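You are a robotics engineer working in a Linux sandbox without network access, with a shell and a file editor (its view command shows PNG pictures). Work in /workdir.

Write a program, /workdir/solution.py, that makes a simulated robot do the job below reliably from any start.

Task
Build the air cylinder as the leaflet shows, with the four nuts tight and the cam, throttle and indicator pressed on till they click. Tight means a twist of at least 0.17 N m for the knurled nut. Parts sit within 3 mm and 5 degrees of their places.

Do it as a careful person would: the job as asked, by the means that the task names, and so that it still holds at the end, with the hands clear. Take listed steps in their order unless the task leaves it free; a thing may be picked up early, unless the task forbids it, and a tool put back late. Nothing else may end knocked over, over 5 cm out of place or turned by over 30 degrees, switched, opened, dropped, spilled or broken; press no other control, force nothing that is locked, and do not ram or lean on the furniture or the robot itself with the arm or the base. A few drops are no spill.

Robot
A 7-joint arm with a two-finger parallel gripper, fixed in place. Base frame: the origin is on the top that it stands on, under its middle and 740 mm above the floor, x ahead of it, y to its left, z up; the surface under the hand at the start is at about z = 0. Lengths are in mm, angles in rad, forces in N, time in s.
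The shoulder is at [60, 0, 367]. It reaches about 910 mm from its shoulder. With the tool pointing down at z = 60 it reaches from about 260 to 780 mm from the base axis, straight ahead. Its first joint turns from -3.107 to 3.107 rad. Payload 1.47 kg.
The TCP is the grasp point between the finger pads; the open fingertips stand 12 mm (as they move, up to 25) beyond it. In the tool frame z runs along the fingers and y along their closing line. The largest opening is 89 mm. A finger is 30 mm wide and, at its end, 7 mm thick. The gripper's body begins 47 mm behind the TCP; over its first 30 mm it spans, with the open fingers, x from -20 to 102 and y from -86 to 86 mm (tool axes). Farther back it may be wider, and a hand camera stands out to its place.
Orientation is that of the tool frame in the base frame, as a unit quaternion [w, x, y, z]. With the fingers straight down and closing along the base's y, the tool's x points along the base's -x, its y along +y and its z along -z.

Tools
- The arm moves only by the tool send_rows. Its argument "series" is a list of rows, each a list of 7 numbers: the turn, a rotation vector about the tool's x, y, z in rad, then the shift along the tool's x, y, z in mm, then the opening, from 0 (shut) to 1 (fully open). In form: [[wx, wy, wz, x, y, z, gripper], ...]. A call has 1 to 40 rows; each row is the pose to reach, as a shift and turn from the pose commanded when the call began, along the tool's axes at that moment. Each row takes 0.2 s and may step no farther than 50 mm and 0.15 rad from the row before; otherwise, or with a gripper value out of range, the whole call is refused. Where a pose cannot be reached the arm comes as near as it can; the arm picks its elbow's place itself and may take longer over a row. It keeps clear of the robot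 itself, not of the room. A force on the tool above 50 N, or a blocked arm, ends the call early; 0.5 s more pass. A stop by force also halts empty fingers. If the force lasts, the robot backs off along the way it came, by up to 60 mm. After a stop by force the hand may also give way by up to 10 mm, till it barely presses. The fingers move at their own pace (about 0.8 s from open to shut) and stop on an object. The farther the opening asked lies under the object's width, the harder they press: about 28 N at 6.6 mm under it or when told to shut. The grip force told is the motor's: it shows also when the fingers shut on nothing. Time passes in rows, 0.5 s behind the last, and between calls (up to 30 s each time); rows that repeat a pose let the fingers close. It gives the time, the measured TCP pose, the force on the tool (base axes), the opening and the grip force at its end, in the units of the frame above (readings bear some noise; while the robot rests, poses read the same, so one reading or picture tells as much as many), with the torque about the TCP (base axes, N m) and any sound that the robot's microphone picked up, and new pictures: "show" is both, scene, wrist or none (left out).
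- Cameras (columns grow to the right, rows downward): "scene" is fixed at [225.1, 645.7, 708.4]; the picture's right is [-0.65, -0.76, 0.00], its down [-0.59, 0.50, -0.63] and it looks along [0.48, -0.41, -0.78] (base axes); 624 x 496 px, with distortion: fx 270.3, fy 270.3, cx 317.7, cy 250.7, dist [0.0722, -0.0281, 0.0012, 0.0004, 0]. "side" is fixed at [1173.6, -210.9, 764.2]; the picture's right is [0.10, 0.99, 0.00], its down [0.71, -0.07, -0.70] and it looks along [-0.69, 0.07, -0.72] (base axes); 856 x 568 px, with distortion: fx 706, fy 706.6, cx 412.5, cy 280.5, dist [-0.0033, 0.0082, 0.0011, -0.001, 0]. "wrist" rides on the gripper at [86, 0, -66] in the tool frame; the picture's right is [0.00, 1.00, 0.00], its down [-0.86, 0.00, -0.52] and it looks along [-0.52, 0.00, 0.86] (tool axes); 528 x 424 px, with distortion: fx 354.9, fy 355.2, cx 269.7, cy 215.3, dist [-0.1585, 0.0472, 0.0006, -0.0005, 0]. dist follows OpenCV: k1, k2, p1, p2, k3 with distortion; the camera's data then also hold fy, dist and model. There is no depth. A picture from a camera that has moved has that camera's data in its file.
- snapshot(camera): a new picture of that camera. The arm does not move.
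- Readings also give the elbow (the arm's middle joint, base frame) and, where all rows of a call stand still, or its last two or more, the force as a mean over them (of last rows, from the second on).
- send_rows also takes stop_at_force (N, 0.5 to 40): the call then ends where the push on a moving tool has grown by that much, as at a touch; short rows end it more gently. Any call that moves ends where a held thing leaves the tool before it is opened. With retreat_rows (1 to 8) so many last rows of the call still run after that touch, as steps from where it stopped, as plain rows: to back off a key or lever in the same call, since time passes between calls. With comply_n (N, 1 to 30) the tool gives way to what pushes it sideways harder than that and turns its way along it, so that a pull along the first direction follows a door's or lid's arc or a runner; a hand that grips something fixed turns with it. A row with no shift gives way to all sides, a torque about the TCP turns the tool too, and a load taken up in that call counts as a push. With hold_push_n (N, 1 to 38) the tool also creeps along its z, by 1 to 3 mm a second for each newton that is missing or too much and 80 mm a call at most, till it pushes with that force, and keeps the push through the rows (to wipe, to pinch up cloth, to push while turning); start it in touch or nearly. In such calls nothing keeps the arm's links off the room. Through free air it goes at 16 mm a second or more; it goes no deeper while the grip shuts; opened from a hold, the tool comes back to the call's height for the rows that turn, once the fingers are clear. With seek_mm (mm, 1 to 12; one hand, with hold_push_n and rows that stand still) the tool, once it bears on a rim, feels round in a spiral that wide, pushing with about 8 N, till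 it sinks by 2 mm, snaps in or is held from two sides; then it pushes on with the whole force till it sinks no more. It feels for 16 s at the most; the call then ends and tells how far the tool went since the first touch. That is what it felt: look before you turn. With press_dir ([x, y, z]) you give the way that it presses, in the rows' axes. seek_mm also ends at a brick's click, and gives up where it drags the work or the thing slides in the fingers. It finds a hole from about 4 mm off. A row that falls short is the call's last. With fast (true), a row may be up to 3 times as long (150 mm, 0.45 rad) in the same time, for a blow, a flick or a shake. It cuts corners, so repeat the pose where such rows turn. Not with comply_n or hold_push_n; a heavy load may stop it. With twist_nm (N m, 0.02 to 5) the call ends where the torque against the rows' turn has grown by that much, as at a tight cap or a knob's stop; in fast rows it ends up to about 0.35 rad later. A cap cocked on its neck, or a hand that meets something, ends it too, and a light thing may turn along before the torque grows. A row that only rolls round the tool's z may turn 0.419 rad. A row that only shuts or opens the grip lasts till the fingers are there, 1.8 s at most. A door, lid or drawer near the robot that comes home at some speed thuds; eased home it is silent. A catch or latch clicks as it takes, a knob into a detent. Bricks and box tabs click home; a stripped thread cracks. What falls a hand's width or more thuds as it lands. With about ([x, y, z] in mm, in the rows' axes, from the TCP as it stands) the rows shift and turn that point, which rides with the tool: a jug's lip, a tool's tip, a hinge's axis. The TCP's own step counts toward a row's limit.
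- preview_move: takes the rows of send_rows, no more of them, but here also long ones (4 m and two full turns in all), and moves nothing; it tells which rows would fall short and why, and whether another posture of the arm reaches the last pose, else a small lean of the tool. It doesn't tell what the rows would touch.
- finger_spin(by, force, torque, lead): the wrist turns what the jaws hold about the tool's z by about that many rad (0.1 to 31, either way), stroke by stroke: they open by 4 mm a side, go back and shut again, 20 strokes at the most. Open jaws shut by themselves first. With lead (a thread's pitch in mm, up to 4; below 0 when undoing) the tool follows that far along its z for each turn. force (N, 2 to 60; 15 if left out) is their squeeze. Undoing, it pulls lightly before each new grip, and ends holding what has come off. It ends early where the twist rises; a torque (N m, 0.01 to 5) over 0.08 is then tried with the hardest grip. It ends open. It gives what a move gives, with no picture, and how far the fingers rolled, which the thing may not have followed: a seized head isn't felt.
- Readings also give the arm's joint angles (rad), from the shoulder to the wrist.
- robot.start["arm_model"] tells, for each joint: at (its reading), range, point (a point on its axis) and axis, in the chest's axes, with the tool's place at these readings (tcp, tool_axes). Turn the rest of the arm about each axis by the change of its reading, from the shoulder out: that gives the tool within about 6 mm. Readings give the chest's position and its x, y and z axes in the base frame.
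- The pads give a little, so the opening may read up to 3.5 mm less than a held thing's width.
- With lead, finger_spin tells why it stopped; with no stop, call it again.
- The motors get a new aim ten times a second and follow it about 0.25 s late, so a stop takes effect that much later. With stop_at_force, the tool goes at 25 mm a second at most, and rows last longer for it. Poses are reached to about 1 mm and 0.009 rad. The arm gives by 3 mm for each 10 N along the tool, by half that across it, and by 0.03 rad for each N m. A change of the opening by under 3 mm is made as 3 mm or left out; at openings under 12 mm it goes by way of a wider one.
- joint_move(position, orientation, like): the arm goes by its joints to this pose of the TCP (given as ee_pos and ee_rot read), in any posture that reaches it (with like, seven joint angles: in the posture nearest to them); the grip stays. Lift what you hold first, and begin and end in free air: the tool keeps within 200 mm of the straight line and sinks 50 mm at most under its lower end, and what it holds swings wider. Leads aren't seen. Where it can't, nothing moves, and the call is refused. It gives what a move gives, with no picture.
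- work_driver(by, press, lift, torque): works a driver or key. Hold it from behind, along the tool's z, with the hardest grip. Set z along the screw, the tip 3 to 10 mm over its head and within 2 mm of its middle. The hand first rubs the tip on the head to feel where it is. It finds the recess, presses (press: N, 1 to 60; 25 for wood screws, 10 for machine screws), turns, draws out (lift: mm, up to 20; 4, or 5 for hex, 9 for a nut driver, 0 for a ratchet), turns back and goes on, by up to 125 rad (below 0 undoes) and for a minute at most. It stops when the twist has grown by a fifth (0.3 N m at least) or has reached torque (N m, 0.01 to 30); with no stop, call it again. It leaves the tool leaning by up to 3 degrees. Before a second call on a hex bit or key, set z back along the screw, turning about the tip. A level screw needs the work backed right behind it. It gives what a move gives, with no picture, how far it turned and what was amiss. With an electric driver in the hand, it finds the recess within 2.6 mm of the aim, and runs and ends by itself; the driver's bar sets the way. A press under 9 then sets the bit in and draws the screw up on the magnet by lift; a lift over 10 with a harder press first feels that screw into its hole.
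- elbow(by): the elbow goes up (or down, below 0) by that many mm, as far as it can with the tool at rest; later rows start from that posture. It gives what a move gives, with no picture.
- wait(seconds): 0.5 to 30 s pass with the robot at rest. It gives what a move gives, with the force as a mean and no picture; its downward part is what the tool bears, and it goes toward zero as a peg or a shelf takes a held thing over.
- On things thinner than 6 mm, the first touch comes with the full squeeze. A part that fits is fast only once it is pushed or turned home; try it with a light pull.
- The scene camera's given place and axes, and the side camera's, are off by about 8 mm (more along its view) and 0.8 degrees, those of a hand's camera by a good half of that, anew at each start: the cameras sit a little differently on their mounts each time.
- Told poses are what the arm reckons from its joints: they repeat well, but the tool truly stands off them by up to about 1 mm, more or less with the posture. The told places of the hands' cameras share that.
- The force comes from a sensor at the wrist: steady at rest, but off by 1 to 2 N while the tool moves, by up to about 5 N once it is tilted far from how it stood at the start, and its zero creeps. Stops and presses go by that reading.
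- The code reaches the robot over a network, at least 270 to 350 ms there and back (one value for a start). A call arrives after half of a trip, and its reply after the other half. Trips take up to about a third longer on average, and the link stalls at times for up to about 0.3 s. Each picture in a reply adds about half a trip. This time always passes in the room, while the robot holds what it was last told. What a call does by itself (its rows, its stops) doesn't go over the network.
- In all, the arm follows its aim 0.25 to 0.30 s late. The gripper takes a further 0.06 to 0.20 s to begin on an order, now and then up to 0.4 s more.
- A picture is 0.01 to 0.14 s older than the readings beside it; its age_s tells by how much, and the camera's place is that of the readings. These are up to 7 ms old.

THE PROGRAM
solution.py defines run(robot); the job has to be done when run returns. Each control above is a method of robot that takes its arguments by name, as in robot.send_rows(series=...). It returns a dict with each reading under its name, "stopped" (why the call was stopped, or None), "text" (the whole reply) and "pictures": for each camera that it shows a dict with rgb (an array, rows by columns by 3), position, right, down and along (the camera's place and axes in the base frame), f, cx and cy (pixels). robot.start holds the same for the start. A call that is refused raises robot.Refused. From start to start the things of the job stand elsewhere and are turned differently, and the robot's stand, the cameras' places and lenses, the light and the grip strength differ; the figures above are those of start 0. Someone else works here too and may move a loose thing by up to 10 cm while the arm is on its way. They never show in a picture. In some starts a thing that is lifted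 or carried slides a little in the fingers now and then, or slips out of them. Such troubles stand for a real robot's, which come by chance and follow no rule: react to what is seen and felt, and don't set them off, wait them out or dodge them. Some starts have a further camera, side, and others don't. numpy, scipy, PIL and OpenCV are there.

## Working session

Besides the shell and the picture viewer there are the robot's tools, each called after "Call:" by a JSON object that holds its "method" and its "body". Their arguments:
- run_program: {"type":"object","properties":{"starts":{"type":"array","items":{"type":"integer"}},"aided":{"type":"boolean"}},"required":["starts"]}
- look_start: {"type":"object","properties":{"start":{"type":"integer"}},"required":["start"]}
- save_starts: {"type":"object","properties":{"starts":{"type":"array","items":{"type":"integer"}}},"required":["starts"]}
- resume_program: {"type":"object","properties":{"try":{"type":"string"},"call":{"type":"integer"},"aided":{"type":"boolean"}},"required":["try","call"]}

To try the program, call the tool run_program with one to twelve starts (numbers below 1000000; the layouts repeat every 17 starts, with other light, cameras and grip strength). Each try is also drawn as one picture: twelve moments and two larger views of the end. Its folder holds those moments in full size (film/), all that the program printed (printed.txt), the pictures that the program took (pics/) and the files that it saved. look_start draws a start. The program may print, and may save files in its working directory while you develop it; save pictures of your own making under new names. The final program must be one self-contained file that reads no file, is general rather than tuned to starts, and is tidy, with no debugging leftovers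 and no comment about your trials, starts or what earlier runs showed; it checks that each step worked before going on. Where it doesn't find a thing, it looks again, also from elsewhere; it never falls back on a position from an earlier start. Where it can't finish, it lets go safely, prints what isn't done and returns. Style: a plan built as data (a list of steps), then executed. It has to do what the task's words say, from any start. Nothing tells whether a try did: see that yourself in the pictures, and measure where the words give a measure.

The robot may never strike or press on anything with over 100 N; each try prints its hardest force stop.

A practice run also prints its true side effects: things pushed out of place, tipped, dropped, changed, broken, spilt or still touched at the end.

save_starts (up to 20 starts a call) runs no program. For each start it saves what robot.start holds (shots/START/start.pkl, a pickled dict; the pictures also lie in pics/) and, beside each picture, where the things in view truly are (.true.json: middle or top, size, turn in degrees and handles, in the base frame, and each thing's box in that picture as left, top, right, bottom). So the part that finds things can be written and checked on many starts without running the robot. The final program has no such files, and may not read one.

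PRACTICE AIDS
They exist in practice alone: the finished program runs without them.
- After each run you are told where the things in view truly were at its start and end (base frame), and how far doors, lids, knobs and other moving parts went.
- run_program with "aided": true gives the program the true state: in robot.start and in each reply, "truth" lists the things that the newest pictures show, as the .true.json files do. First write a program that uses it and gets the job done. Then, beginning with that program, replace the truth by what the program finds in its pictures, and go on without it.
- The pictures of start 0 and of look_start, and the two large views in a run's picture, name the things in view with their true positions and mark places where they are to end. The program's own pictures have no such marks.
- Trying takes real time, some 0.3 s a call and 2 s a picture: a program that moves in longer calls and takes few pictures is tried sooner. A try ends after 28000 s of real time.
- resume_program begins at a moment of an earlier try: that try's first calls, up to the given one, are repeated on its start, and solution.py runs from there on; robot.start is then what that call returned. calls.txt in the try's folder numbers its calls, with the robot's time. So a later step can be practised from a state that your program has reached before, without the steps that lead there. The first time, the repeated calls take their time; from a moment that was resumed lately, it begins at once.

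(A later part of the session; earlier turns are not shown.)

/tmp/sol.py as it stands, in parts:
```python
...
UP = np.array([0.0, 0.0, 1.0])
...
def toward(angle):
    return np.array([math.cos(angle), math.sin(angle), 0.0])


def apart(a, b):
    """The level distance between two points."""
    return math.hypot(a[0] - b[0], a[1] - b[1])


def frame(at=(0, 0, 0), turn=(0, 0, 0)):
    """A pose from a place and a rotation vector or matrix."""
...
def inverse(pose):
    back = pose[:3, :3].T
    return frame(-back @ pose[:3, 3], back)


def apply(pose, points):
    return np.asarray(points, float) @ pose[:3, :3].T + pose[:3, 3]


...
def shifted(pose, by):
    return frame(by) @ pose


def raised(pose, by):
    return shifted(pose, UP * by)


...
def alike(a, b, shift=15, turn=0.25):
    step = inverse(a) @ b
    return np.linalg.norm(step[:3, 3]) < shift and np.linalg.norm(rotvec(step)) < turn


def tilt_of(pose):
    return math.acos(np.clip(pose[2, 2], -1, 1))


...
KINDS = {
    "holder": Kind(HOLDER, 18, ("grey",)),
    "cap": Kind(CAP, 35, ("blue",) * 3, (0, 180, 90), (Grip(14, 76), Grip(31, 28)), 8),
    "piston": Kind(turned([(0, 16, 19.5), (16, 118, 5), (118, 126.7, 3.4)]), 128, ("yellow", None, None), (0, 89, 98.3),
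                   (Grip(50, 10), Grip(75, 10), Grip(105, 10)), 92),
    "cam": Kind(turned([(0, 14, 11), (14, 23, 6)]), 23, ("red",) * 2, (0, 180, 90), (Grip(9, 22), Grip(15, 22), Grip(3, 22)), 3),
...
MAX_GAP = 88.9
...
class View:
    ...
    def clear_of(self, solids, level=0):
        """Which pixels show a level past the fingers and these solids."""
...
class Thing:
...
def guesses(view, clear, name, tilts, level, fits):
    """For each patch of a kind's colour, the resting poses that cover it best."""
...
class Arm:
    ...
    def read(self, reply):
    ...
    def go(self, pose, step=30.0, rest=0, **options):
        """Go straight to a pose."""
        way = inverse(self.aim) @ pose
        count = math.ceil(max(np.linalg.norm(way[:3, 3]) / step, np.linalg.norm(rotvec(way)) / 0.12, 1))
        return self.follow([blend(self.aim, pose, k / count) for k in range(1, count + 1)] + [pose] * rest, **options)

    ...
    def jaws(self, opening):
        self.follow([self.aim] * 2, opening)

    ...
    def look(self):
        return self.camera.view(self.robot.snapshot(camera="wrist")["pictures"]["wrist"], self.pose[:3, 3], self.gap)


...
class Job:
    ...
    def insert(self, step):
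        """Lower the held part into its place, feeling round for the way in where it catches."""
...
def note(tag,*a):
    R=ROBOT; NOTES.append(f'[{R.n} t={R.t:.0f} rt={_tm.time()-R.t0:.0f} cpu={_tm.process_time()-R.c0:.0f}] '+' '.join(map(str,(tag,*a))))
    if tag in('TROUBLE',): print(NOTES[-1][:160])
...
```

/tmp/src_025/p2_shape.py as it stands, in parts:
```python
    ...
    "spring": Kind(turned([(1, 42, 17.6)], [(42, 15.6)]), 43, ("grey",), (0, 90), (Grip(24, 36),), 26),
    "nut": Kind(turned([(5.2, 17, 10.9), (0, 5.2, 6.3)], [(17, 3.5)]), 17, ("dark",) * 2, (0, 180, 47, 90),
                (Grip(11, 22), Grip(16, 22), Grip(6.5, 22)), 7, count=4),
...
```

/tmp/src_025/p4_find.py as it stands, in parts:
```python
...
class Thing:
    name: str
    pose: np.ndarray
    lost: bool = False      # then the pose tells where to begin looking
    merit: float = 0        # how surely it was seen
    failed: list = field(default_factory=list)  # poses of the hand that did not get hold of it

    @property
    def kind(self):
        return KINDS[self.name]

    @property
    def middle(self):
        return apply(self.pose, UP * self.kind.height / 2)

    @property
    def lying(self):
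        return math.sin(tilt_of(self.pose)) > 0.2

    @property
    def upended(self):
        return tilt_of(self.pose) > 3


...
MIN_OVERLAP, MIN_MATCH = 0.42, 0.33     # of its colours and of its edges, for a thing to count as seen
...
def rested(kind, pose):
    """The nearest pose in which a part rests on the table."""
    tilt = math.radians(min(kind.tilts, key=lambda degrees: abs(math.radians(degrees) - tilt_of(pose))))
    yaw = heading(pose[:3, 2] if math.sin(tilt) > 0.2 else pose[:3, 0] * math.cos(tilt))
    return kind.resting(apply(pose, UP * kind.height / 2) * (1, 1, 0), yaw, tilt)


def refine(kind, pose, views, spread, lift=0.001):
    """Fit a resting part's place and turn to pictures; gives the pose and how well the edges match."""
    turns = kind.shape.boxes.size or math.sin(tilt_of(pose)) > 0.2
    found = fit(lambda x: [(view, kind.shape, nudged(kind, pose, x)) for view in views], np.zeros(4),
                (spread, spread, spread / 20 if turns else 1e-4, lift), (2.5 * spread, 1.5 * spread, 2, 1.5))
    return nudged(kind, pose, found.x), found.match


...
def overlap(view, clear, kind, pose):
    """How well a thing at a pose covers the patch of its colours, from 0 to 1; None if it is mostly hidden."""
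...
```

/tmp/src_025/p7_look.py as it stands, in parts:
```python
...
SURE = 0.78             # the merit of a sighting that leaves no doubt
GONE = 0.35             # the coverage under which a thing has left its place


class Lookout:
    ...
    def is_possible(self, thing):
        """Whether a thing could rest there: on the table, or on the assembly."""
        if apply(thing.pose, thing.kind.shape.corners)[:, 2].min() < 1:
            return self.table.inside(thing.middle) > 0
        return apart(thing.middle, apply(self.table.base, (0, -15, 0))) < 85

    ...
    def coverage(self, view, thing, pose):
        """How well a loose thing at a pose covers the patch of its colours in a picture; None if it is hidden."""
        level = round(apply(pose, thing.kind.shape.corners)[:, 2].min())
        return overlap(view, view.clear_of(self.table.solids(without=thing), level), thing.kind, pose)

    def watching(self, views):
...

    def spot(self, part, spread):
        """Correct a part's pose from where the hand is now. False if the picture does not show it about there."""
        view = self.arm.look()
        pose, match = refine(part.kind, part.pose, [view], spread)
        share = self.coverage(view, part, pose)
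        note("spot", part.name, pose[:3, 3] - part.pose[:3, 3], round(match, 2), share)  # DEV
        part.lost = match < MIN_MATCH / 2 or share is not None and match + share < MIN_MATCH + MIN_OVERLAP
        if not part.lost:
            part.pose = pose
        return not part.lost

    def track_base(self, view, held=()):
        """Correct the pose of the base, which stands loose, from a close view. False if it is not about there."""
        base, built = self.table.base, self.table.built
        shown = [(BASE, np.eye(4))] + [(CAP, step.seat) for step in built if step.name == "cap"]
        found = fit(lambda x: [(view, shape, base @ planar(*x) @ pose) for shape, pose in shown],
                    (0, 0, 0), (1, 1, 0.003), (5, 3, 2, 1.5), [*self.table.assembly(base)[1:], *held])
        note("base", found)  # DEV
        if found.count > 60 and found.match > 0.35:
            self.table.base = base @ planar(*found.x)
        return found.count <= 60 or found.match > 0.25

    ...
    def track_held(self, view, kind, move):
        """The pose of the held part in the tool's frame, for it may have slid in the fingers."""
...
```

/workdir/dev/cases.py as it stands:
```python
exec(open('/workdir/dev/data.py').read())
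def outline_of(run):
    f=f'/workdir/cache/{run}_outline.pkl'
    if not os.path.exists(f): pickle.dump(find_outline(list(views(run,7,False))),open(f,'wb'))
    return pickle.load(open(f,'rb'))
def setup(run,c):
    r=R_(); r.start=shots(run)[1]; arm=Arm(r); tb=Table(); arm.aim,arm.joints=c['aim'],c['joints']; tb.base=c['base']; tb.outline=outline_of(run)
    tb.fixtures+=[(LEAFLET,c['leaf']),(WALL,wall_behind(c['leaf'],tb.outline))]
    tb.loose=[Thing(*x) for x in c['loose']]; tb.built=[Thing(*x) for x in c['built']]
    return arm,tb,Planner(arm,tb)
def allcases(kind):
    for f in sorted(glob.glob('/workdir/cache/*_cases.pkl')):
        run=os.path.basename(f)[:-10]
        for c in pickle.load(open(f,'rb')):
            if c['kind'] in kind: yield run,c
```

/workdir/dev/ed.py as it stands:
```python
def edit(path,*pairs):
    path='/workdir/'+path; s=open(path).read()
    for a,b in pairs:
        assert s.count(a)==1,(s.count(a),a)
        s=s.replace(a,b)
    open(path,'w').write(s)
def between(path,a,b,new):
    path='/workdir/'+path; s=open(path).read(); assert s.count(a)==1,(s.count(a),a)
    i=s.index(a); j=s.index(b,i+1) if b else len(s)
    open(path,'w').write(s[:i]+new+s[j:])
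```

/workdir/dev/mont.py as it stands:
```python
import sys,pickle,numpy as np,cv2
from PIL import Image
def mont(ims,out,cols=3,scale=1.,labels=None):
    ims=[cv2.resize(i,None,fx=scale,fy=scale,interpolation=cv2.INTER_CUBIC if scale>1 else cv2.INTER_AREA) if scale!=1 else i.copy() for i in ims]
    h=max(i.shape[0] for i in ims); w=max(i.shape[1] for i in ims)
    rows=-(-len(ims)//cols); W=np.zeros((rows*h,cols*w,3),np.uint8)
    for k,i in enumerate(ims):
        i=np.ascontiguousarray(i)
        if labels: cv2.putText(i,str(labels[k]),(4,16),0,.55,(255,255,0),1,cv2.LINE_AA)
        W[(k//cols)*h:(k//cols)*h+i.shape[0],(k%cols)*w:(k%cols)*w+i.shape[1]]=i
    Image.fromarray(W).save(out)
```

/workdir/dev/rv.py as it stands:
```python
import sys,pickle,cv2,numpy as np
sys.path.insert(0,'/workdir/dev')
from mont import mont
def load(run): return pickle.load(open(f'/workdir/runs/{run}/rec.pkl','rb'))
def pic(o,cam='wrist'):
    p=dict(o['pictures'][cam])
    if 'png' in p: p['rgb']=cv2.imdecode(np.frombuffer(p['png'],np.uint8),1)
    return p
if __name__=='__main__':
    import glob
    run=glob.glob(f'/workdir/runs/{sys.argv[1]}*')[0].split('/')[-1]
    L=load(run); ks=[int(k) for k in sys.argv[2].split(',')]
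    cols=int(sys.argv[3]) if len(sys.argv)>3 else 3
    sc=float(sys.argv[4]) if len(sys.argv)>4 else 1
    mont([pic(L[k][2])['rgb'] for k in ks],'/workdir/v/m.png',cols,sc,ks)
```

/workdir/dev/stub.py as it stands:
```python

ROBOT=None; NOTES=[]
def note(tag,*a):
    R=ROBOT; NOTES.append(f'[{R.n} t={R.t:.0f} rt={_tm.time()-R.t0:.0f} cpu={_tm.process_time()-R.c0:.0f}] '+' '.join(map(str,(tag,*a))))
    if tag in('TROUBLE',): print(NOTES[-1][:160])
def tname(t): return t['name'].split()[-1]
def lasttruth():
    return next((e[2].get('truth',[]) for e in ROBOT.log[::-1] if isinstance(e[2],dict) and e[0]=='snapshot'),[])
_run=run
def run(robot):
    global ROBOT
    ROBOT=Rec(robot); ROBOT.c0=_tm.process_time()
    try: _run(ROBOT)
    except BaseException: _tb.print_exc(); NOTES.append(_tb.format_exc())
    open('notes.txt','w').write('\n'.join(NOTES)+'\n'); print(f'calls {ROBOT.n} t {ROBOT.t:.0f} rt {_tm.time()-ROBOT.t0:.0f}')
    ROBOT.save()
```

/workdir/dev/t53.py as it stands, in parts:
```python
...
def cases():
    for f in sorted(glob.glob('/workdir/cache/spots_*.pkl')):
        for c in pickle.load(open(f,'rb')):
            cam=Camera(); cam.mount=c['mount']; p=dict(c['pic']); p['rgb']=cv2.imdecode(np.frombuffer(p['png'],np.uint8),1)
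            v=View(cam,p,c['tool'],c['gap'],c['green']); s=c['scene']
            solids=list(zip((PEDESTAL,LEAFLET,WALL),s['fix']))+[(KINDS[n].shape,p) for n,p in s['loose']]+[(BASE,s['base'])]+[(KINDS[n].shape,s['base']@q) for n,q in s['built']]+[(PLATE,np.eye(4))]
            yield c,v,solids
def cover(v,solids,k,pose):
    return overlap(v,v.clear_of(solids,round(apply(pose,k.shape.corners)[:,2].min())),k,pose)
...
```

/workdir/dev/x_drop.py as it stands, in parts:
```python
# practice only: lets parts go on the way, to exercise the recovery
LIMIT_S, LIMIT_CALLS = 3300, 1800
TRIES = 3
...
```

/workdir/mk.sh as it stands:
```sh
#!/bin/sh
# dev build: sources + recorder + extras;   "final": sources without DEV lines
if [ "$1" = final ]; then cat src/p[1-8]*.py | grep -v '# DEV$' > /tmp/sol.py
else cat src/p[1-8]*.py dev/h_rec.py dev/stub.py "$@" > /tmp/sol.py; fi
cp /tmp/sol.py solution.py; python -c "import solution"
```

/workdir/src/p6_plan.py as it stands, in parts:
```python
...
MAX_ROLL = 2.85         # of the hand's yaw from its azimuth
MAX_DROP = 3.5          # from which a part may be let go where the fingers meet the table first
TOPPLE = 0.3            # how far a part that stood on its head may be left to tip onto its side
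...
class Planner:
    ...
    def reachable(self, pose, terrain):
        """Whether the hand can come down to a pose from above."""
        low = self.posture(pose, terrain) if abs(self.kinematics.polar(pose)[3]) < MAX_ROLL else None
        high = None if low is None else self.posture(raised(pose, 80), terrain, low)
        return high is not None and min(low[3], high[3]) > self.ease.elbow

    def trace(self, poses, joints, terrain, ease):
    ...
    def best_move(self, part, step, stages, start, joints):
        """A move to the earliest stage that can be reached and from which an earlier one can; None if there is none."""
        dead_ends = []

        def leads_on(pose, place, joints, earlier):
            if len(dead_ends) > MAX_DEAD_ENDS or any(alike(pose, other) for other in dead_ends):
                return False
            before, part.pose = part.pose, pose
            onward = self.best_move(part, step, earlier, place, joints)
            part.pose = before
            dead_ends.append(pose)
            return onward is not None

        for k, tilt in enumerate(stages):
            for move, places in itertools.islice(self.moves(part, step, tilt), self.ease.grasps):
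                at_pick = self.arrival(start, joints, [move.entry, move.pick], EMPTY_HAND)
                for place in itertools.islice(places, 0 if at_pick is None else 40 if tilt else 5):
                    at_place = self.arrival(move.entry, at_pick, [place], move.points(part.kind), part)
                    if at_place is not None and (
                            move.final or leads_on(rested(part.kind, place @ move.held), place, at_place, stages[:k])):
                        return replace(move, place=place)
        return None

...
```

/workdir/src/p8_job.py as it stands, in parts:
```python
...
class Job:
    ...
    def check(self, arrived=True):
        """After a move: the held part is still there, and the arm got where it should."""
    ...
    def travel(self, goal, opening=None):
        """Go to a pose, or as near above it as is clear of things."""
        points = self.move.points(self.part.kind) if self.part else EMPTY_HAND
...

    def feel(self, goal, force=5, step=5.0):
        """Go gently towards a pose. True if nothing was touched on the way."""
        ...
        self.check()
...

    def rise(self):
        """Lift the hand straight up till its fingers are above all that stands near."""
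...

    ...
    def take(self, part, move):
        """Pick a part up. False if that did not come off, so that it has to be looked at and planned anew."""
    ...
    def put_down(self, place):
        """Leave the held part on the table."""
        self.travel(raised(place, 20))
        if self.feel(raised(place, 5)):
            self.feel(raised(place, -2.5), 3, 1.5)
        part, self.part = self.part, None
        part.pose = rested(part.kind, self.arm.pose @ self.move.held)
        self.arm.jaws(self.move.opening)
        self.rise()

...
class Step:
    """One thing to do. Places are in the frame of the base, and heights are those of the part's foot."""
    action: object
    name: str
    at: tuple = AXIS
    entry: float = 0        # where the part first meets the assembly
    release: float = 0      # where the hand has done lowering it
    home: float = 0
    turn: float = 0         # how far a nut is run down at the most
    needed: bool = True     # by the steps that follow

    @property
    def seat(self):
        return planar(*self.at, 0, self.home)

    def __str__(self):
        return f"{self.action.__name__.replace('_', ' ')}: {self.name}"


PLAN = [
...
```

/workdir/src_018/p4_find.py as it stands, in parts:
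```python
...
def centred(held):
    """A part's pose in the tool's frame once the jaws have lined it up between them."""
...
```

```bash
cd /workdir && python - <<'E'
import sys,glob; sys.path.insert(0,'dev')
from rv import *
for d in sorted(glob.glob('runs/025*'))[:8]+sorted(glob.glob('runs/026*')):
    L=load(d.split('/')[-1])
    J=np.array([(k,*o['joint angles'],*o['elbow'],*o['ee_pos']) for k,(n,kw,o) in enumerate(L) if k>5 and isinstance(o,dict) and 'joint angles' in o])
    i=J[:,8].argmin(); dist=np.hypot(J[:,8]+105,J[:,9]-165); j=dist.argmin()
    print(d[-12:],'min elbow x',J[i,0],J[i,2],J[i,8:].round(),' nearest post',dist[j].round(),J[j,0],J[j,2],J[j,11:].round())
E
```

```text
025_start223 min elbow x 17.0 -0.497 [-22. -51. 649. 419.  -0. 480.]  nearest post 152.0 455.0 -0.41 [334.  14. 169.]
025_start224 min elbow x 437.0 -0.55 [-46.  23. 644. 237.  33. 173.]  nearest post 154.0 437.0 -0.55 [237.  33. 173.]
025_start225 min elbow x 352.0 -0.457 [ -48.  -34.  642.  240. -226.  172.]  nearest post 145.0 333.0 -0.536 [ 197. -128.  175.]
025_start226 min elbow x 278.0 -0.623 [-68.  -3. 636. 227.   8. 172.]  nearest post 167.0 470.0 -0.497 [182.  19. 174.]
025_start227 min elbow x 17.0 -0.496 [-22. -50. 649. 420.  -0. 480.]  nearest post 170.0 7.0 -0.407 [420.  -0. 480.]
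025_start230 min elbow x 17.0 -0.496 [-22. -49. 649. 420.   0. 480.]  nearest post 169.0 7.0 -0.41 [420.  -0. 480.]
025_start231 min elbow x 586.0 -0.775 [-136.  -73.  579.  262. -291.  188.]  nearest post 165.0 627.0 -0.414 [ 152. -244.  174.]
025_start233 min elbow x 466.0 -0.518 [-38. -18. 647. 296.  50. 169.]  nearest post 166.0 554.0 -0.417 [ 397. -101.  274.]
026_start238 min elbow x 578.0 -0.731 [-96.  -8. 620. 357.  28. 276.]  nearest post 106.0 450.0 -0.592 [436. -51. 281.]
026_start239 min elbow x 17.0 -0.494 [-21. -50. 649. 420.   0. 480.]  nearest post 136.0 684.0 0.405 [322. 279. 172.]
026_start241 min elbow x 571.0 -0.613 [ -71.   48.  630.  148. -230.  172.]  nearest post 122.0 571.0 -0.613 [ 148. -230.  172.]
026_start243 min elbow x 872.0 -0.934 [-145.   -3.  583.  272.   35.  260.]  nearest post 137.0 275.0 -0.489 [ 143. -246.  193.]
026_start244 min elbow x 685.0 -1.351 [-214.  -19.  481.  203. -172.  316.]  nearest post 95.0 1538.0 -1.218 [242.  16. 394.]
026_start245 min elbow x 191.0 -1.04 [-155.   71.  561.  320. -102.  290.]  nearest post 107.0 191.0 -1.04 [ 320. -102.  290.]
026_start246 min elbow x 702.0 -1.36 [-196. -106.  475.  268.  -60.  313.]  nearest post 137.0 752.0 -0.555 [ 284. -231.  419.]
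026_start247 min elbow x 546.0 -0.525 [ -65.  -19.  637.  238. -156.  175.]  nearest post 138.0 550.0 -0.581 [ 243. -141.  166.]
026_start248 min elbow x 448.0 -0.623 [-71. -10. 634. 273. -21. 172.]  nearest post 167.0 446.0 -0.464 [307. -46. 169.]
026_start249 min elbow x 742.0 -1.339 [-212.   28.  486.  225.   26.  313.]  nearest post 110.0 395.0 1.375 [484. 388. 173.]
026_start252 min elbow x 339.0 -0.991 [-161.   -8.  566.  317.  156.  282.]  nearest post 142.0 345.0 -0.463 [272. 131. 171.]
026_start254 min elbow x 226.0 -1.225 [-194.   43.  515.  269.  -59.  313.]  nearest post 121.0 173.0 -0.588 [ 387. -154.  290.]
```

```bash
cd /workdir && cp -r src /tmp/src_026 && cat dev/ed.py && PYTHONPATH=dev python - <<'E'
from ed import *
edit('src/p2_shape.py',
 ('[(17, 3.5)]), 17,','[(0, 3.5), (17, 3.5)]), 17,'))
edit('src/p4_find.py',
 ('''    failed: list = field(default_factory=list)  # poses of the hand that did not get hold of it
''','''    failed: list = field(default_factory=list)  # poses of the hand that did not get hold of it
    rests: list = field(default_factory=list)   # poses in which it has been put down
'''))
edit('src/p6_plan.py',
 ('''        return high is not None and min(low[3], high[3]) > self.ease.elbow
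''','''        return high is not None and min(low[3], high[3]) > self.ease.elbow and low[1] > -MAX_RECLINE
'''),
 ('''MAX_DROP = 3.5 ''','''MAX_RECLINE = 0.8       # of the upper arm, which has a post behind it
MAX_DROP = 3.5 '''),
 ('''        dead_ends = []
''','''        dead_ends = [part.pose, *part.rests]
'''))
edit('src/p7_look.py',
 ('''GONE = 0.35             # the coverage under which a thing has left its place
''','''GONE = 0.35             # the coverage under which a thing has left its place
BETTER = 0.2            # by how much a fit has to beat the one that was expected
'''))
s=open('src/p7_look.py').read()
i=s.index('    def spot(self'); j=s.index('    def track_base(')
s=s[:i]+'''    def spot(self, part, close):
        """Correct a part's pose from where the hand is now. False if the picture does not show it about as expected.

        Only a close picture tells which end of a standing part is up.
        """
        view, kind, spread = self.arm.look(), part.kind, 2.0 if close else 3.0

        def rated(start, handicap=BETTER):
            pose, match = refine(kind, start, [view], spread)
            share = self.coverage(view, part, pose)
            merit = match + (0.6 if share is None else share)
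            return merit - handicap, match > MIN_MATCH / 2 and merit > MIN_MATCH + MIN_OVERLAP, pose

        starts = [shifted(part.pose, 1.3 * spread * toward(k * math.tau / 6)) for k in range(6)]
        if close and not part.lying and 180 in kind.tilts:
            starts.append(frame(part.middle, (math.pi, 0, 0)) @ frame(-part.middle) @ part.pose)
        _, seen, pose = max([rated(part.pose, 0), *map(rated, starts)], key=lambda one: one[0])
        note("spot", part.name, pose[:3, 3] - part.pose[:3, 3], round(_, 2), seen)  # DEV
        expected = seen and alike(pose, part.pose, 6, 0.15)
        part.lost = not seen
        if seen:
            part.pose = pose
        return expected

'''+s[j:]
open('src/p7_look.py','w').write(s)
E
grep -n "spot(" src/*.py; sed -n '/def take/,/def put_down/p' src/p8_job.py
```

```text
def edit(path,*pairs):
    path='/workdir/'+path; s=open(path).read()
    for a,b in pairs:
        assert s.count(a)==1,(s.count(a),a)
        s=s.replace(a,b)
    open(path,'w').write(s)
def between(path,a,b,new):
    path='/workdir/'+path; s=open(path).read(); assert s.count(a)==1,(s.count(a),a)
    i=s.index(a); j=s.index(b,i+1) if b else len(s)
    open(path,'w').write(s[:i]+new+s[j:])
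src/p7_look.py:170:    def spot(self, part, close):
src/p8_job.py:81:        if not self.lookout.spot(part, 3.0):
src/p8_job.py:89:        if self.feel(move.entry) and (alike(move.entry, move.pick) or self.feel(move.pick)) and self.lookout.spot(part, 2.0):
    def take(self, part, move):
        """Pick a part up. False if that did not come off, so that it has to be looked at and planned anew."""
        arm, planned = self.arm, part.pose
        part.failed.append(move.pick)
        self.travel(raised(move.entry, 60), MAX_GAP)
        if not self.lookout.spot(part, 3.0):
            return False
        change = part.pose @ inverse(planned)
        if not alike(change @ move.pick, move.pick, 6, 0.15):
            part.failed.pop()
            return False
        move = replace(move, pick=change @ move.pick, entry=change @ move.entry)
        arm.jaws(move.opening)
        if self.feel(move.entry) and (alike(move.entry, move.pick) or self.feel(move.pick)) and self.lookout.spot(part, 2.0):
            held = centred(inverse(arm.pose) @ part.pose) @ inverse(centred(move.held)) @ move.held
            arm.jaws(0)
            note("H", held[:3, 3], move.held[:3, 3], arm.gap)  # DEV
            if abs(arm.gap - move.width + 1) < 3.5:
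                self.part, self.move = part, replace(move, held=held)
                if self.feel(raised(move.pick, 8), 12):
                    self.check(arm.go(raised(move.entry, 22), 8))
                    self.move = replace(self.move, held=self.lookout.track_held(arm.look(), part.kind, self.move))
                    return True
                self.part = None
            arm.jaws(move.opening)
        note("not taken", arm.stopped, arm.gap)  # DEV
        part.lost = True
        arm.go(arm.aim @ inverse(move.pick) @ move.entry, 10)
        self.rise()
        return False

    def put_down(self, place):
```

```bash
cd /workdir && cat > dev/t59.py <<'E'
import sys,glob,pickle; sys.path.insert(0,'/workdir/dev')
from t53 import *
out=[]; t0=time.time()
for c,v,solids in cases():
    k=KINDS[c['name']]; s=c['spread']; part=Thing(c['name'],c['before'])
    def rated(p,tag):
        q,m=refine(k,p,[v],s); sh=cover(v,solids,k,q); return (tag,m+(0.6 if sh is None else sh),m,sh,q)
    rs=[rated(c['before'],'own')]
    rs+=[rated(shifted(c['before'],1.3*s*toward(a)),'ring') for a in np.arange(6)*math.tau/6]
    if not part.lying and 180 in k.tilts: rs.append(rated(c['before']@frame(UP*k.height,(math.pi,0,0)),'twin'))
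    level=round(apply(c['before'],k.shape.corners)[:,2].min())
    rs+=[rated(p,'guess') for p in guesses(v,v.clear_of(solids,level),c['name'],k.tilts,level,lambda t:apart(t.middle,part.middle)<15)]
    out.append(({a:b for a,b in c.items() if a not in('pic','scene')},rs))
print(len(out),time.time()-t0); pickle.dump(out,open('/workdir/cache/multi2.pkl','wb'))
E
python dev/t59.py; cat > dev/t60.py <<'E'
import sys,glob,pickle; sys.path.insert(0,'/workdir/dev')
from data import *
out=pickle.load(open('/workdir/cache/multi2.pkl','rb'))
for c,rs in out:
    k=KINDS[c['name']]; mid=lambda p:apply(p,UP*k.height/2); t=c['truth']; own=rs[0]
    best={tag:max((r for r in rs if r[0]==tag),key=lambda r:r[1],default=None) for tag in('ring','twin','guess')}
    if any(b and b[1]>own[1]+0.12 for b in best.values()):
        f=lambda r:'%s %.2f(%.2f) t%d e%.1f'%(r[0],r[1],r[2],round(math.degrees(tilt_of(r[4]))),apart(t['centre'],mid(r[4])) if t else -1)
        print(c['run'][-3:],c['k'],c['name'],c['spread'],'true',t and t['tilt'],'|',f(own),'|',' | '.join(f(b) for b in best.values() if b and b[1]>own[1]+0.12))
E
python dev/t60.py
```

```text
468 226.238844871521
223 430 throttle 3.0 true 90 | own 1.29(0.52) t90 e0.8 | ring 1.47(0.67) t90 e0.8
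223 470 indicator 3.0 true 90 | own 0.66(0.32) t90 e5.6 | ring 0.97(0.48) t90 e4.1 | guess 1.41(0.64) t90 e1.9
238 83 sleeve 2.0 true 0 | own 1.60(0.67) t0 e0.9 | ring 1.74(0.81) t0 e1.1
238 100 sleeve 3.0 true 90 | own 1.68(0.82) t90 e1.0 | guess 1.83(0.97) t90 e1.0
238 117 sleeve 2.0 true 90 | own 1.55(0.65) t90 e1.7 | guess 1.72(0.82) t90 e1.7
238 262 nut 3.0 true 90 | own 0.98(0.43) t90 e6.1 | ring 1.56(0.69) t90 e1.5 | guess 1.55(0.68) t90 e1.5
238 265 nut 2.0 true 90 | own 0.71(0.27) t90 e6.0 | guess 0.97(0.36) t0 e3.0
238 288 nut 3.0 true 90 | own 0.92(0.45) t90 e7.3 | ring 1.62(0.75) t90 e1.3 | guess 1.58(0.70) t90 e1.3
238 465 nut 3.0 true 180 | own 1.70(0.74) t180 e1.7 | twin 1.83(0.88) t0 e1.6 | guess 1.82(0.87) t0 e1.7
238 777 bush 3.0 true 0 | own 0.83(0.22) t0 e7.0 | ring 1.78(0.86) t0 e1.5 | twin 0.99(0.26) t180 e4.5 | guess 1.76(0.84) t0 e1.5
238 780 bush 2.0 true 0 | own 0.81(0.19) t0 e7.0 | ring 1.49(0.63) t0 e1.4 | guess 1.45(0.58) t0 e1.4
238 876 throttle 3.0 true 90 | own 1.46(0.62) t90 e0.4 | ring 1.59(0.75) t90 e0.4
243 118 spring 3.0 true 0 | own 1.20(0.45) t0 e1.3 | ring 1.43(0.57) t0 e2.1 | guess 1.38(0.53) t0 e2.4
243 121 spring 2.0 true 0 | own 1.05(0.32) t0 e2.0 | ring 1.24(0.39) t0 e1.6 | guess 1.38(0.54) t0 e3.3
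243 143 spring 2.0 true 90 | own 1.00(0.32) t90 e1.4 | ring 1.22(0.51) t90 e1.9
243 154 spring 3.0 true 90 | own 1.23(0.50) t90 e4.8 | guess 1.39(0.63) t90 e2.4
243 157 spring 2.0 true 90 | own 0.81(0.31) t90 e4.0 | ring 0.99(0.44) t90 e1.2
243 173 spring 2.0 true None | own 1.36(0.44) t0 e-1.0 | guess 1.48(0.55) t0 e-1.0
243 261 nut 3.0 true 90 | own 0.93(0.38) t0 e7.5 | ring 1.16(0.45) t0 e6.1 | twin 1.06(0.36) t180 e6.2 | guess 1.48(0.63) t90 e1.6
243 501 nut 2.0 true 0 | own 0.79(0.12) t0 e2.0 | ring 1.40(0.55) t0 e3.8 | guess 1.38(0.53) t0 e3.8
243 513 nut 2.0 true 0 | own 0.79(0.13) t0 e1.5 | ring 1.50(0.63) t0 e3.3 | guess 1.50(0.63) t0 e3.3
243 525 nut 2.0 true 0 | own 0.82(0.11) t0 e0.5 | ring 1.40(0.56) t0 e3.4 | guess 1.40(0.55) t0 e3.5
243 537 nut 2.0 true 0 | own 1.16(0.35) t0 e4.8 | guess 1.33(0.47) t0 e6.8
243 589 nut 2.0 true 0 | own 0.94(0.21) t0 e1.8 | ring 1.58(0.75) t0 e2.7 | guess 1.56(0.72) t0 e2.9
243 726 cam 3.0 true 89 | own 1.19(0.35) t90 e3.8 | guess 1.38(0.57) t180 e4.2
243 729 cam 2.0 true 89 | own 1.06(0.24) t90 e3.4 | ring 1.20(0.34) t90 e3.1 | guess 1.24(0.38) t180 e3.0
243 740 cam 3.0 true 0 | own 0.83(0.30) t0 e5.4 | ring 1.64(0.72) t0 e0.9 | twin 1.43(0.58) t180 e2.6 | guess 1.65(0.73) t0 e1.1
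243 743 cam 2.0 true 0 | own 0.62(0.12) t0 e4.5 | ring 0.74(0.16) t0 e3.3 | guess 1.37(0.43) t0 e3.3
243 791 throttle 2.0 true 90 | own 0.96(0.35) t90 e0.6 | ring 1.33(0.64) t90 e2.7
243 822 throttle 3.0 true 90 | own 0.98(0.35) t90 e0.4 | ring 1.60(0.72) t90 e1.3 | guess 1.59(0.71) t90 e1.3
243 824 throttle 3.0 true 90 | own 1.20(0.44) t90 e1.7 | ring 1.60(0.73) t90 e1.7 | guess 1.59(0.71) t90 e1.7
243 857 indicator 3.0 true 90 | own 0.78(0.26) t90 e4.4 | ring 1.20(0.41) t90 e1.2 | guess 1.48(0.63) t90 e0.8
243 905 indicator 2.0 true 90 | own 0.83(0.18) t90 e1.5 | ring 1.15(0.41) t90 e5.3 | guess 1.14(0.40) t90 e5.3
245 438 nut 3.0 true 0 | own 1.41(0.57) t0 e0.2 | ring 1.59(0.72) t0 e0.9 | guess 1.54(0.68) t0 e0.9
248 391 nut 2.0 true 180 | own 0.84(0.24) t0 e1.9 | twin 1.02(0.52) t180 e1.6
248 402 nut 3.0 true 180 | own 1.31(0.51) t0 e0.9 | twin 1.58(0.75) t180 e0.3 | guess 1.60(0.77) t180 e0.3
248 405 nut 2.0 true 180 | own 1.02(0.26) t0 e0.9 | twin 1.42(0.54) t180 e0.5 | guess 1.46(0.58) t180 e0.5
248 465 nut 3.0 true 180 | own 1.56(0.62) t180 e1.6 | twin 1.85(0.88) t0 e1.6 | guess 1.85(0.88) t0 e1.7
248 479 nut 3.0 true 90 | own 0.70(0.36) t90 e9.5 | ring 1.06(0.46) t90 e4.7 | guess 1.58(0.70) t90 e0.9
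252 119 spring 3.0 true 0 | own 1.07(0.39) t0 e3.2 | ring 1.35(0.56) t0 e0.9 | guess 1.37(0.58) t0 e0.9
252 122 spring 2.0 true 0 | own 1.14(0.33) t0 e2.8 | guess 1.50(0.57) t0 e1.9
252 217 nut 2.0 true 180 | own 0.89(0.25) t0 e3.5 | twin 1.28(0.64) t180 e1.4 | guess 1.24(0.60) t180 e1.4
252 228 nut 3.0 true 180 | own 1.35(0.53) t0 e1.1 | twin 1.50(0.65) t180 e1.4 | guess 1.52(0.67) t180 e1.4
252 231 nut 2.0 true 180 | own 0.97(0.34) t0 e2.2 | twin 1.40(0.77) t180 e1.7 | guess 1.40(0.77) t180 e1.7
252 360 nut 3.0 true 180 | own 1.67(0.73) t180 e1.3 | guess 1.80(0.85) t0 e1.4
```

```bash
cd /workdir && PYTHONPATH=dev python - <<'E'
from ed import *
between('src/p7_look.py','    def spot(self','    def track_base(','''    def spot(self, part, close):
        """Correct a part's pose from where the hand is now. False if the picture does not show it about there."""
        view, kind = self.arm.look(), part.kind

        def fits(thing):
            turned_over = thing.pose[:3, 2] @ part.pose[:3, 2] < -0.9  # which only a close picture can tell
            return apart(thing.middle, part.middle) < 15 and (close or not turned_over)

        def rated(start, handicap):
            pose, match = refine(kind, start, [view], 2.0 if close else 3.0)
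            share = self.coverage(view, part, pose)
            merit = match + (0.6 if share is None else share)
            return merit - handicap, match > MIN_MATCH / 2 and merit > MIN_MATCH + MIN_OVERLAP, pose

        clear = view.clear_of(self.table.solids(without=part), part.level)
        others = [rated(pose, BETTER) for pose in guesses(view, clear, part.name, kind.tilts, part.level, fits)]
        _, seen, pose = max([rated(part.pose, 0), *others], key=lambda one: one[0])
        note("spot", part.name, Thing(part.name, pose).middle - part.middle, round(tilt_of(pose) - tilt_of(part.pose), 2), round(_, 2), seen)  # DEV
        part.pose, part.lost = pose if seen else part.pose, not seen
        return seen

''')
edit('src/p7_look.py',
 ('BETTER = 0.2            #','BETTER = 0.25           #'),
 ('''        if apply(thing.pose, thing.kind.shape.corners)[:, 2].min() < 1:
''','''        if thing.level < 1:
'''),
 ('''        level = round(apply(pose, thing.kind.shape.corners)[:, 2].min())
        return overlap(view, view.clear_of(self.table.solids(without=thing), level), thing.kind, pose)
''','''        return overlap(view, view.clear_of(self.table.solids(without=thing), thing.level), thing.kind, pose)
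'''))
edit('src/p4_find.py',
 ('''    @property
    def lying(self):
''','''    @property
    def level(self):
        """The height of what it rests on."""
        return round(apply(self.pose, self.kind.shape.corners)[:, 2].min())

    @property
    def lying(self):
'''))
between('src/p8_job.py','    def take(self','    def put_down(','''    def take(self, part, move):
        """Pick a part up. False if that did not come off, so that it has to be planned anew."""
        arm, planned = self.arm, part.pose
        part.failed.append(move.pick)
        self.travel(raised(move.entry, 60), MAX_GAP)
        if not self.lookout.spot(part, close=False):
            return False
        change, planned = part.pose @ inverse(planned), part.pose
        if not alike(change @ move.pick, move.pick, 6, 0.15):
            part.failed.pop()
            return False
        move = replace(move, pick=change @ move.pick, entry=change @ move.entry)
        arm.jaws(move.opening)
        part.lost = not (self.feel(move.entry) and (alike(move.entry, move.pick) or self.feel(move.pick)))
        if not part.lost and self.lookout.spot(part, close=True) and part.pose[:3, 2] @ planned[:3, 2] > 0.9:
            if self.lift(part, move):
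                return True
            part.lost = True
            arm.jaws(move.opening)
        note("not taken", arm.stopped, arm.gap)  # DEV
        arm.go(arm.aim @ inverse(move.pick) @ move.entry, 10)
        self.rise()
        return False

    def lift(self, part, move):
        """Shut the fingers on a part and lift it. False if they do not have it by its width, or it does not come free."""
        arm = self.arm
        held = centred(inverse(arm.pose) @ part.pose) @ inverse(centred(move.held)) @ move.held
        arm.jaws(0)
        note("H", held[:3, 3], move.held[:3, 3], arm.gap)  # DEV
        if abs(arm.gap - move.width + 1) > 3.5:
            return False
        self.part, self.move = part, replace(move, held=held)
        if not self.feel(raised(move.pick, 8), 12):
            self.part = None
            return False
        self.check(arm.go(raised(move.entry, 22), 8))
        self.move = replace(self.move, held=self.lookout.track_held(arm.look(), part.kind, self.move))
        return True

''')
edit('src/p8_job.py',
 ('''        part.pose = rested(part.kind, self.arm.pose @ self.move.held)
''','''        part.pose = rested(part.kind, self.arm.pose @ self.move.held)
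        part.rests.append(part.pose)
'''))
E
sed -n '/def spot/,/def track_base/p' src/p7_look.py
```

```text
    def spot(self, part, close):
        """Correct a part's pose from where the hand is now. False if the picture does not show it about there."""
        view, kind = self.arm.look(), part.kind

        def fits(thing):
            turned_over = thing.pose[:3, 2] @ part.pose[:3, 2] < -0.9  # which only a close picture can tell
            return apart(thing.middle, part.middle) < 15 and (close or not turned_over)

        def rated(start, handicap):
            pose, match = refine(kind, start, [view], 2.0 if close else 3.0)
            share = self.coverage(view, part, pose)
            merit = match + (0.6 if share is None else share)
            return merit - handicap, match > MIN_MATCH / 2 and merit > MIN_MATCH + MIN_OVERLAP, pose

        clear = view.clear_of(self.table.solids(without=part), part.level)
        others = [rated(pose, BETTER) for pose in guesses(view, clear, part.name, kind.tilts, part.level, fits)]
        _, seen, pose = max([rated(part.pose, 0), *others], key=lambda one: one[0])
        note("spot", part.name, Thing(part.name, pose).middle - part.middle, round(tilt_of(pose) - tilt_of(part.pose), 2), round(_, 2), seen)  # DEV
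        part.pose, part.lost = pose if seen else part.pose, not seen
        return seen

    def track_base(self, view, held=()):
```

```bash
cd /workdir && PYTHONPATH=dev python - <<'E'
from ed import *
between('src/p8_job.py','    def take(self','    def put_down(','''    def take(self, part, move):
        """Pick a part up. False if that did not come off, so that it has to be planned anew."""
        arm, planned = self.arm, part.pose
        part.failed.append(move.pick)
        self.travel(raised(move.entry, 60), MAX_GAP)
        if not self.lookout.spot(part, close=False):
            return False
        change = part.pose @ inverse(planned)
        if not alike(change @ move.pick, move.pick, 6, 0.15):
            part.failed.pop()
            return False
        move = replace(move, pick=change @ move.pick, entry=change @ move.entry)
        arm.jaws(move.opening)
        part.lost = not (self.feel(move.entry) and (alike(move.entry, move.pick) or self.feel(move.pick)))
        if not part.lost and self.lookout.spot(part, close=True) and self.lift(part, move):
            return True
        note("not taken", arm.stopped, arm.gap)  # DEV
        arm.go(arm.aim @ inverse(move.pick) @ move.entry, 10)
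        self.rise()
        return False

    def lift(self, part, move):
        """Shut the fingers on a part and lift it. False if it is not between them as planned, or does not come free."""
        arm = self.arm
        held = centred(inverse(arm.pose) @ part.pose) @ inverse(centred(move.held)) @ move.held
        if not alike(held, move.held, 8, 0.3):
            return False
        arm.jaws(0)
        note("H", held[:3, 3], move.held[:3, 3], arm.gap)  # DEV
        if abs(arm.gap - move.width + 1) < 3.5:
            self.part, self.move = part, replace(move, held=held)
            if self.feel(raised(move.pick, 8), 12):
                self.check(arm.go(raised(move.entry, 22), 8))
                self.move = replace(self.move, held=self.lookout.track_held(arm.look(), part.kind, self.move))
                return True
        self.part, part.lost = None, True
        arm.jaws(move.opening)
        return False

''')
E
grep -h "] H " runs/02[456]*/notes.txt | python -c "
import sys,re,numpy as np
d=[]
for l in sys.stdin:
    a,b=[np.array(x.split(),float) for x in re.findall(r'\[([-\d. ]+)\]',l)[:2]]
    d.append(np.linalg.norm(a-b))
print(len(d),np.percentile(d,[50,90,99,100]))"
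./mk.sh; cat dev/tplan.py | head -50
```

```text
792 [0.61717096 1.31205895 2.29882294 3.93005089]
exec(open('/workdir/dev/cases.py').read())
sys.path.insert(0,'/workdir')
from tab import truth
LEAF={8:(419,-250,180),12:(223,-363,135),13:(207,-513,138),16:(200,-480,135)}
OUTL={}
for run in RUNS: OUTL[int(run.split('start')[1])%17]=run
def setup17(s):
    r=R_(); r.start=pickle.load(open(f'/workdir/shots/{s}/start.pkl','rb')); arm=Arm(r); tb=Table()
    arm.aim=hand_pose((420,0,400),0); arm.joints=arm.kinematics.solve(arm.aim)
    T=truth(s); lf=LEAF.get(s)
    for t in T:
        n=t['name'].split()[-1]; x,y,_=t['centre']; yaw=math.radians(t['yaw'])
        if n=='base': tb.base=planar(x,y,yaw)@planar(0,15)
        elif n=='leaflet': lf=(x,y,t['yaw'])
        else: tb.loose.append(Thing(n,KINDS[n].resting((x,y,0),yaw,math.radians(t['tilt']))))
    L=planar(lf[0],lf[1],math.radians(lf[2]))@planar(0,-96); tb.fixtures.append((LEAFLET,L))
    if s in OUTL: tb.outline=outline_of(OUTL[s]); tb.fixtures.append((WALL,wall_behind(L,tb.outline)))
    else:
        pts=np.array([t.middle[:2] for t in tb.loose]); pts=np.vstack([pts+100*toward(a)[:2] for a in np.arange(8)*math.pi/4])
        tb.outline=cv2.convexHull(pts.astype(np.float32))
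    return arm,tb,Planner(arm,tb)
def at_ease(self,plan,lack):
    for k,self.ease in enumerate(EASES):
        found=plan(); self.used=['',' STRETCH',' ODD',' STRAIN'][k]
        if found is not None: break
    self.ease=EASY
    if found is None: raise Trouble(lack)
    return found
Planner.at_ease=at_ease
def do(arm,tb,pl,part,st):
    out=[]
    for k in range(5):
        t0=time.time()
        try: m=pl.next_move(part,st)
        except Trouble: out.append(f'FAIL at {part.middle.round()} r{arm.kinematics.polar(part.pose)[0]:.0f} tilt {tilt_of(part.pose):.2f} ({time.time()-t0:.1f}s)'); break
        a,b=arm.kinematics.polar(m.pick),arm.kinematics.polar(m.place)
        out.append(f'[r{a[0]:.0f} psi{a[3]:.1f} p{math.degrees(a[4]):.0f} w{m.width} e{np.linalg.norm(m.entry-m.pick):.0f} -> r{b[0]:.0f} psi{b[3]:.1f} p{math.degrees(b[4]):.0f}{pl.used} {time.time()-t0:.1f}s]')
        arm.aim=raised(m.place,50); arm.joints=arm.kinematics.solve(arm.aim,arm.kinematics.solve(m.place)); part.pose=m.place@m.held
        if m.final: break
        part.pose=rested(part.kind,part.pose)
    return out
STEPS=[s for s in PLAN if s.name in KINDS]
if __name__=='__main__':
  mode=sys.argv[1]
  for s in map(int,sys.argv[2:]):
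    arm,tb,pl=setup17(s); print('---',s,flush=True); rng=np.random.default_rng(s)
    for st in STEPS:
        part=min((t for t in tb.loose if t.name==st.name),key=lambda t:apart(t.middle,tb.base[:3,3])); tag=''
        if mode!='plain':
            for n in range(400):
```

```bash
cd /workdir && (timeout 500 python dev/tplan.py plain 0 1 2 3 4 5 6 7 8 > /tmp/p1.log 2>&1 & timeout 500 python dev/tplan.py plain 9 10 11 12 13 14 15 16 > /tmp/p2.log 2>&1; wait); cat /tmp/p1.log /tmp/p2.log | grep -E "^---|FAIL|STRAIN|ODD|Error|STRETCH" | cut -c1-200
```

```text
--- 0
--- 1
--- 2
--- 3
--- 4
--- 5
--- 6
--- 7
--- 8
--- 9
--- 10
--- 11
--- 12
--- 13
--- 14
   piston  [r863 psi0.0 p52 w10 e0 -> r671 psi-0.5 p52 STRETCH 23.7s] [r680 psi0.0 p0 w10 e0 -> r501 psi-0.2 p0 0.1s]
--- 15
--- 16
```

```bash
cd /workdir && sed -i 's/LIMIT_S, LIMIT_CALLS = 3300, 1800/LIMIT_S, LIMIT_CALLS = 2000, 1400/' dev/x_drop.py && ./mk.sh dev/x_drop.py
```

```text
(no output)
```

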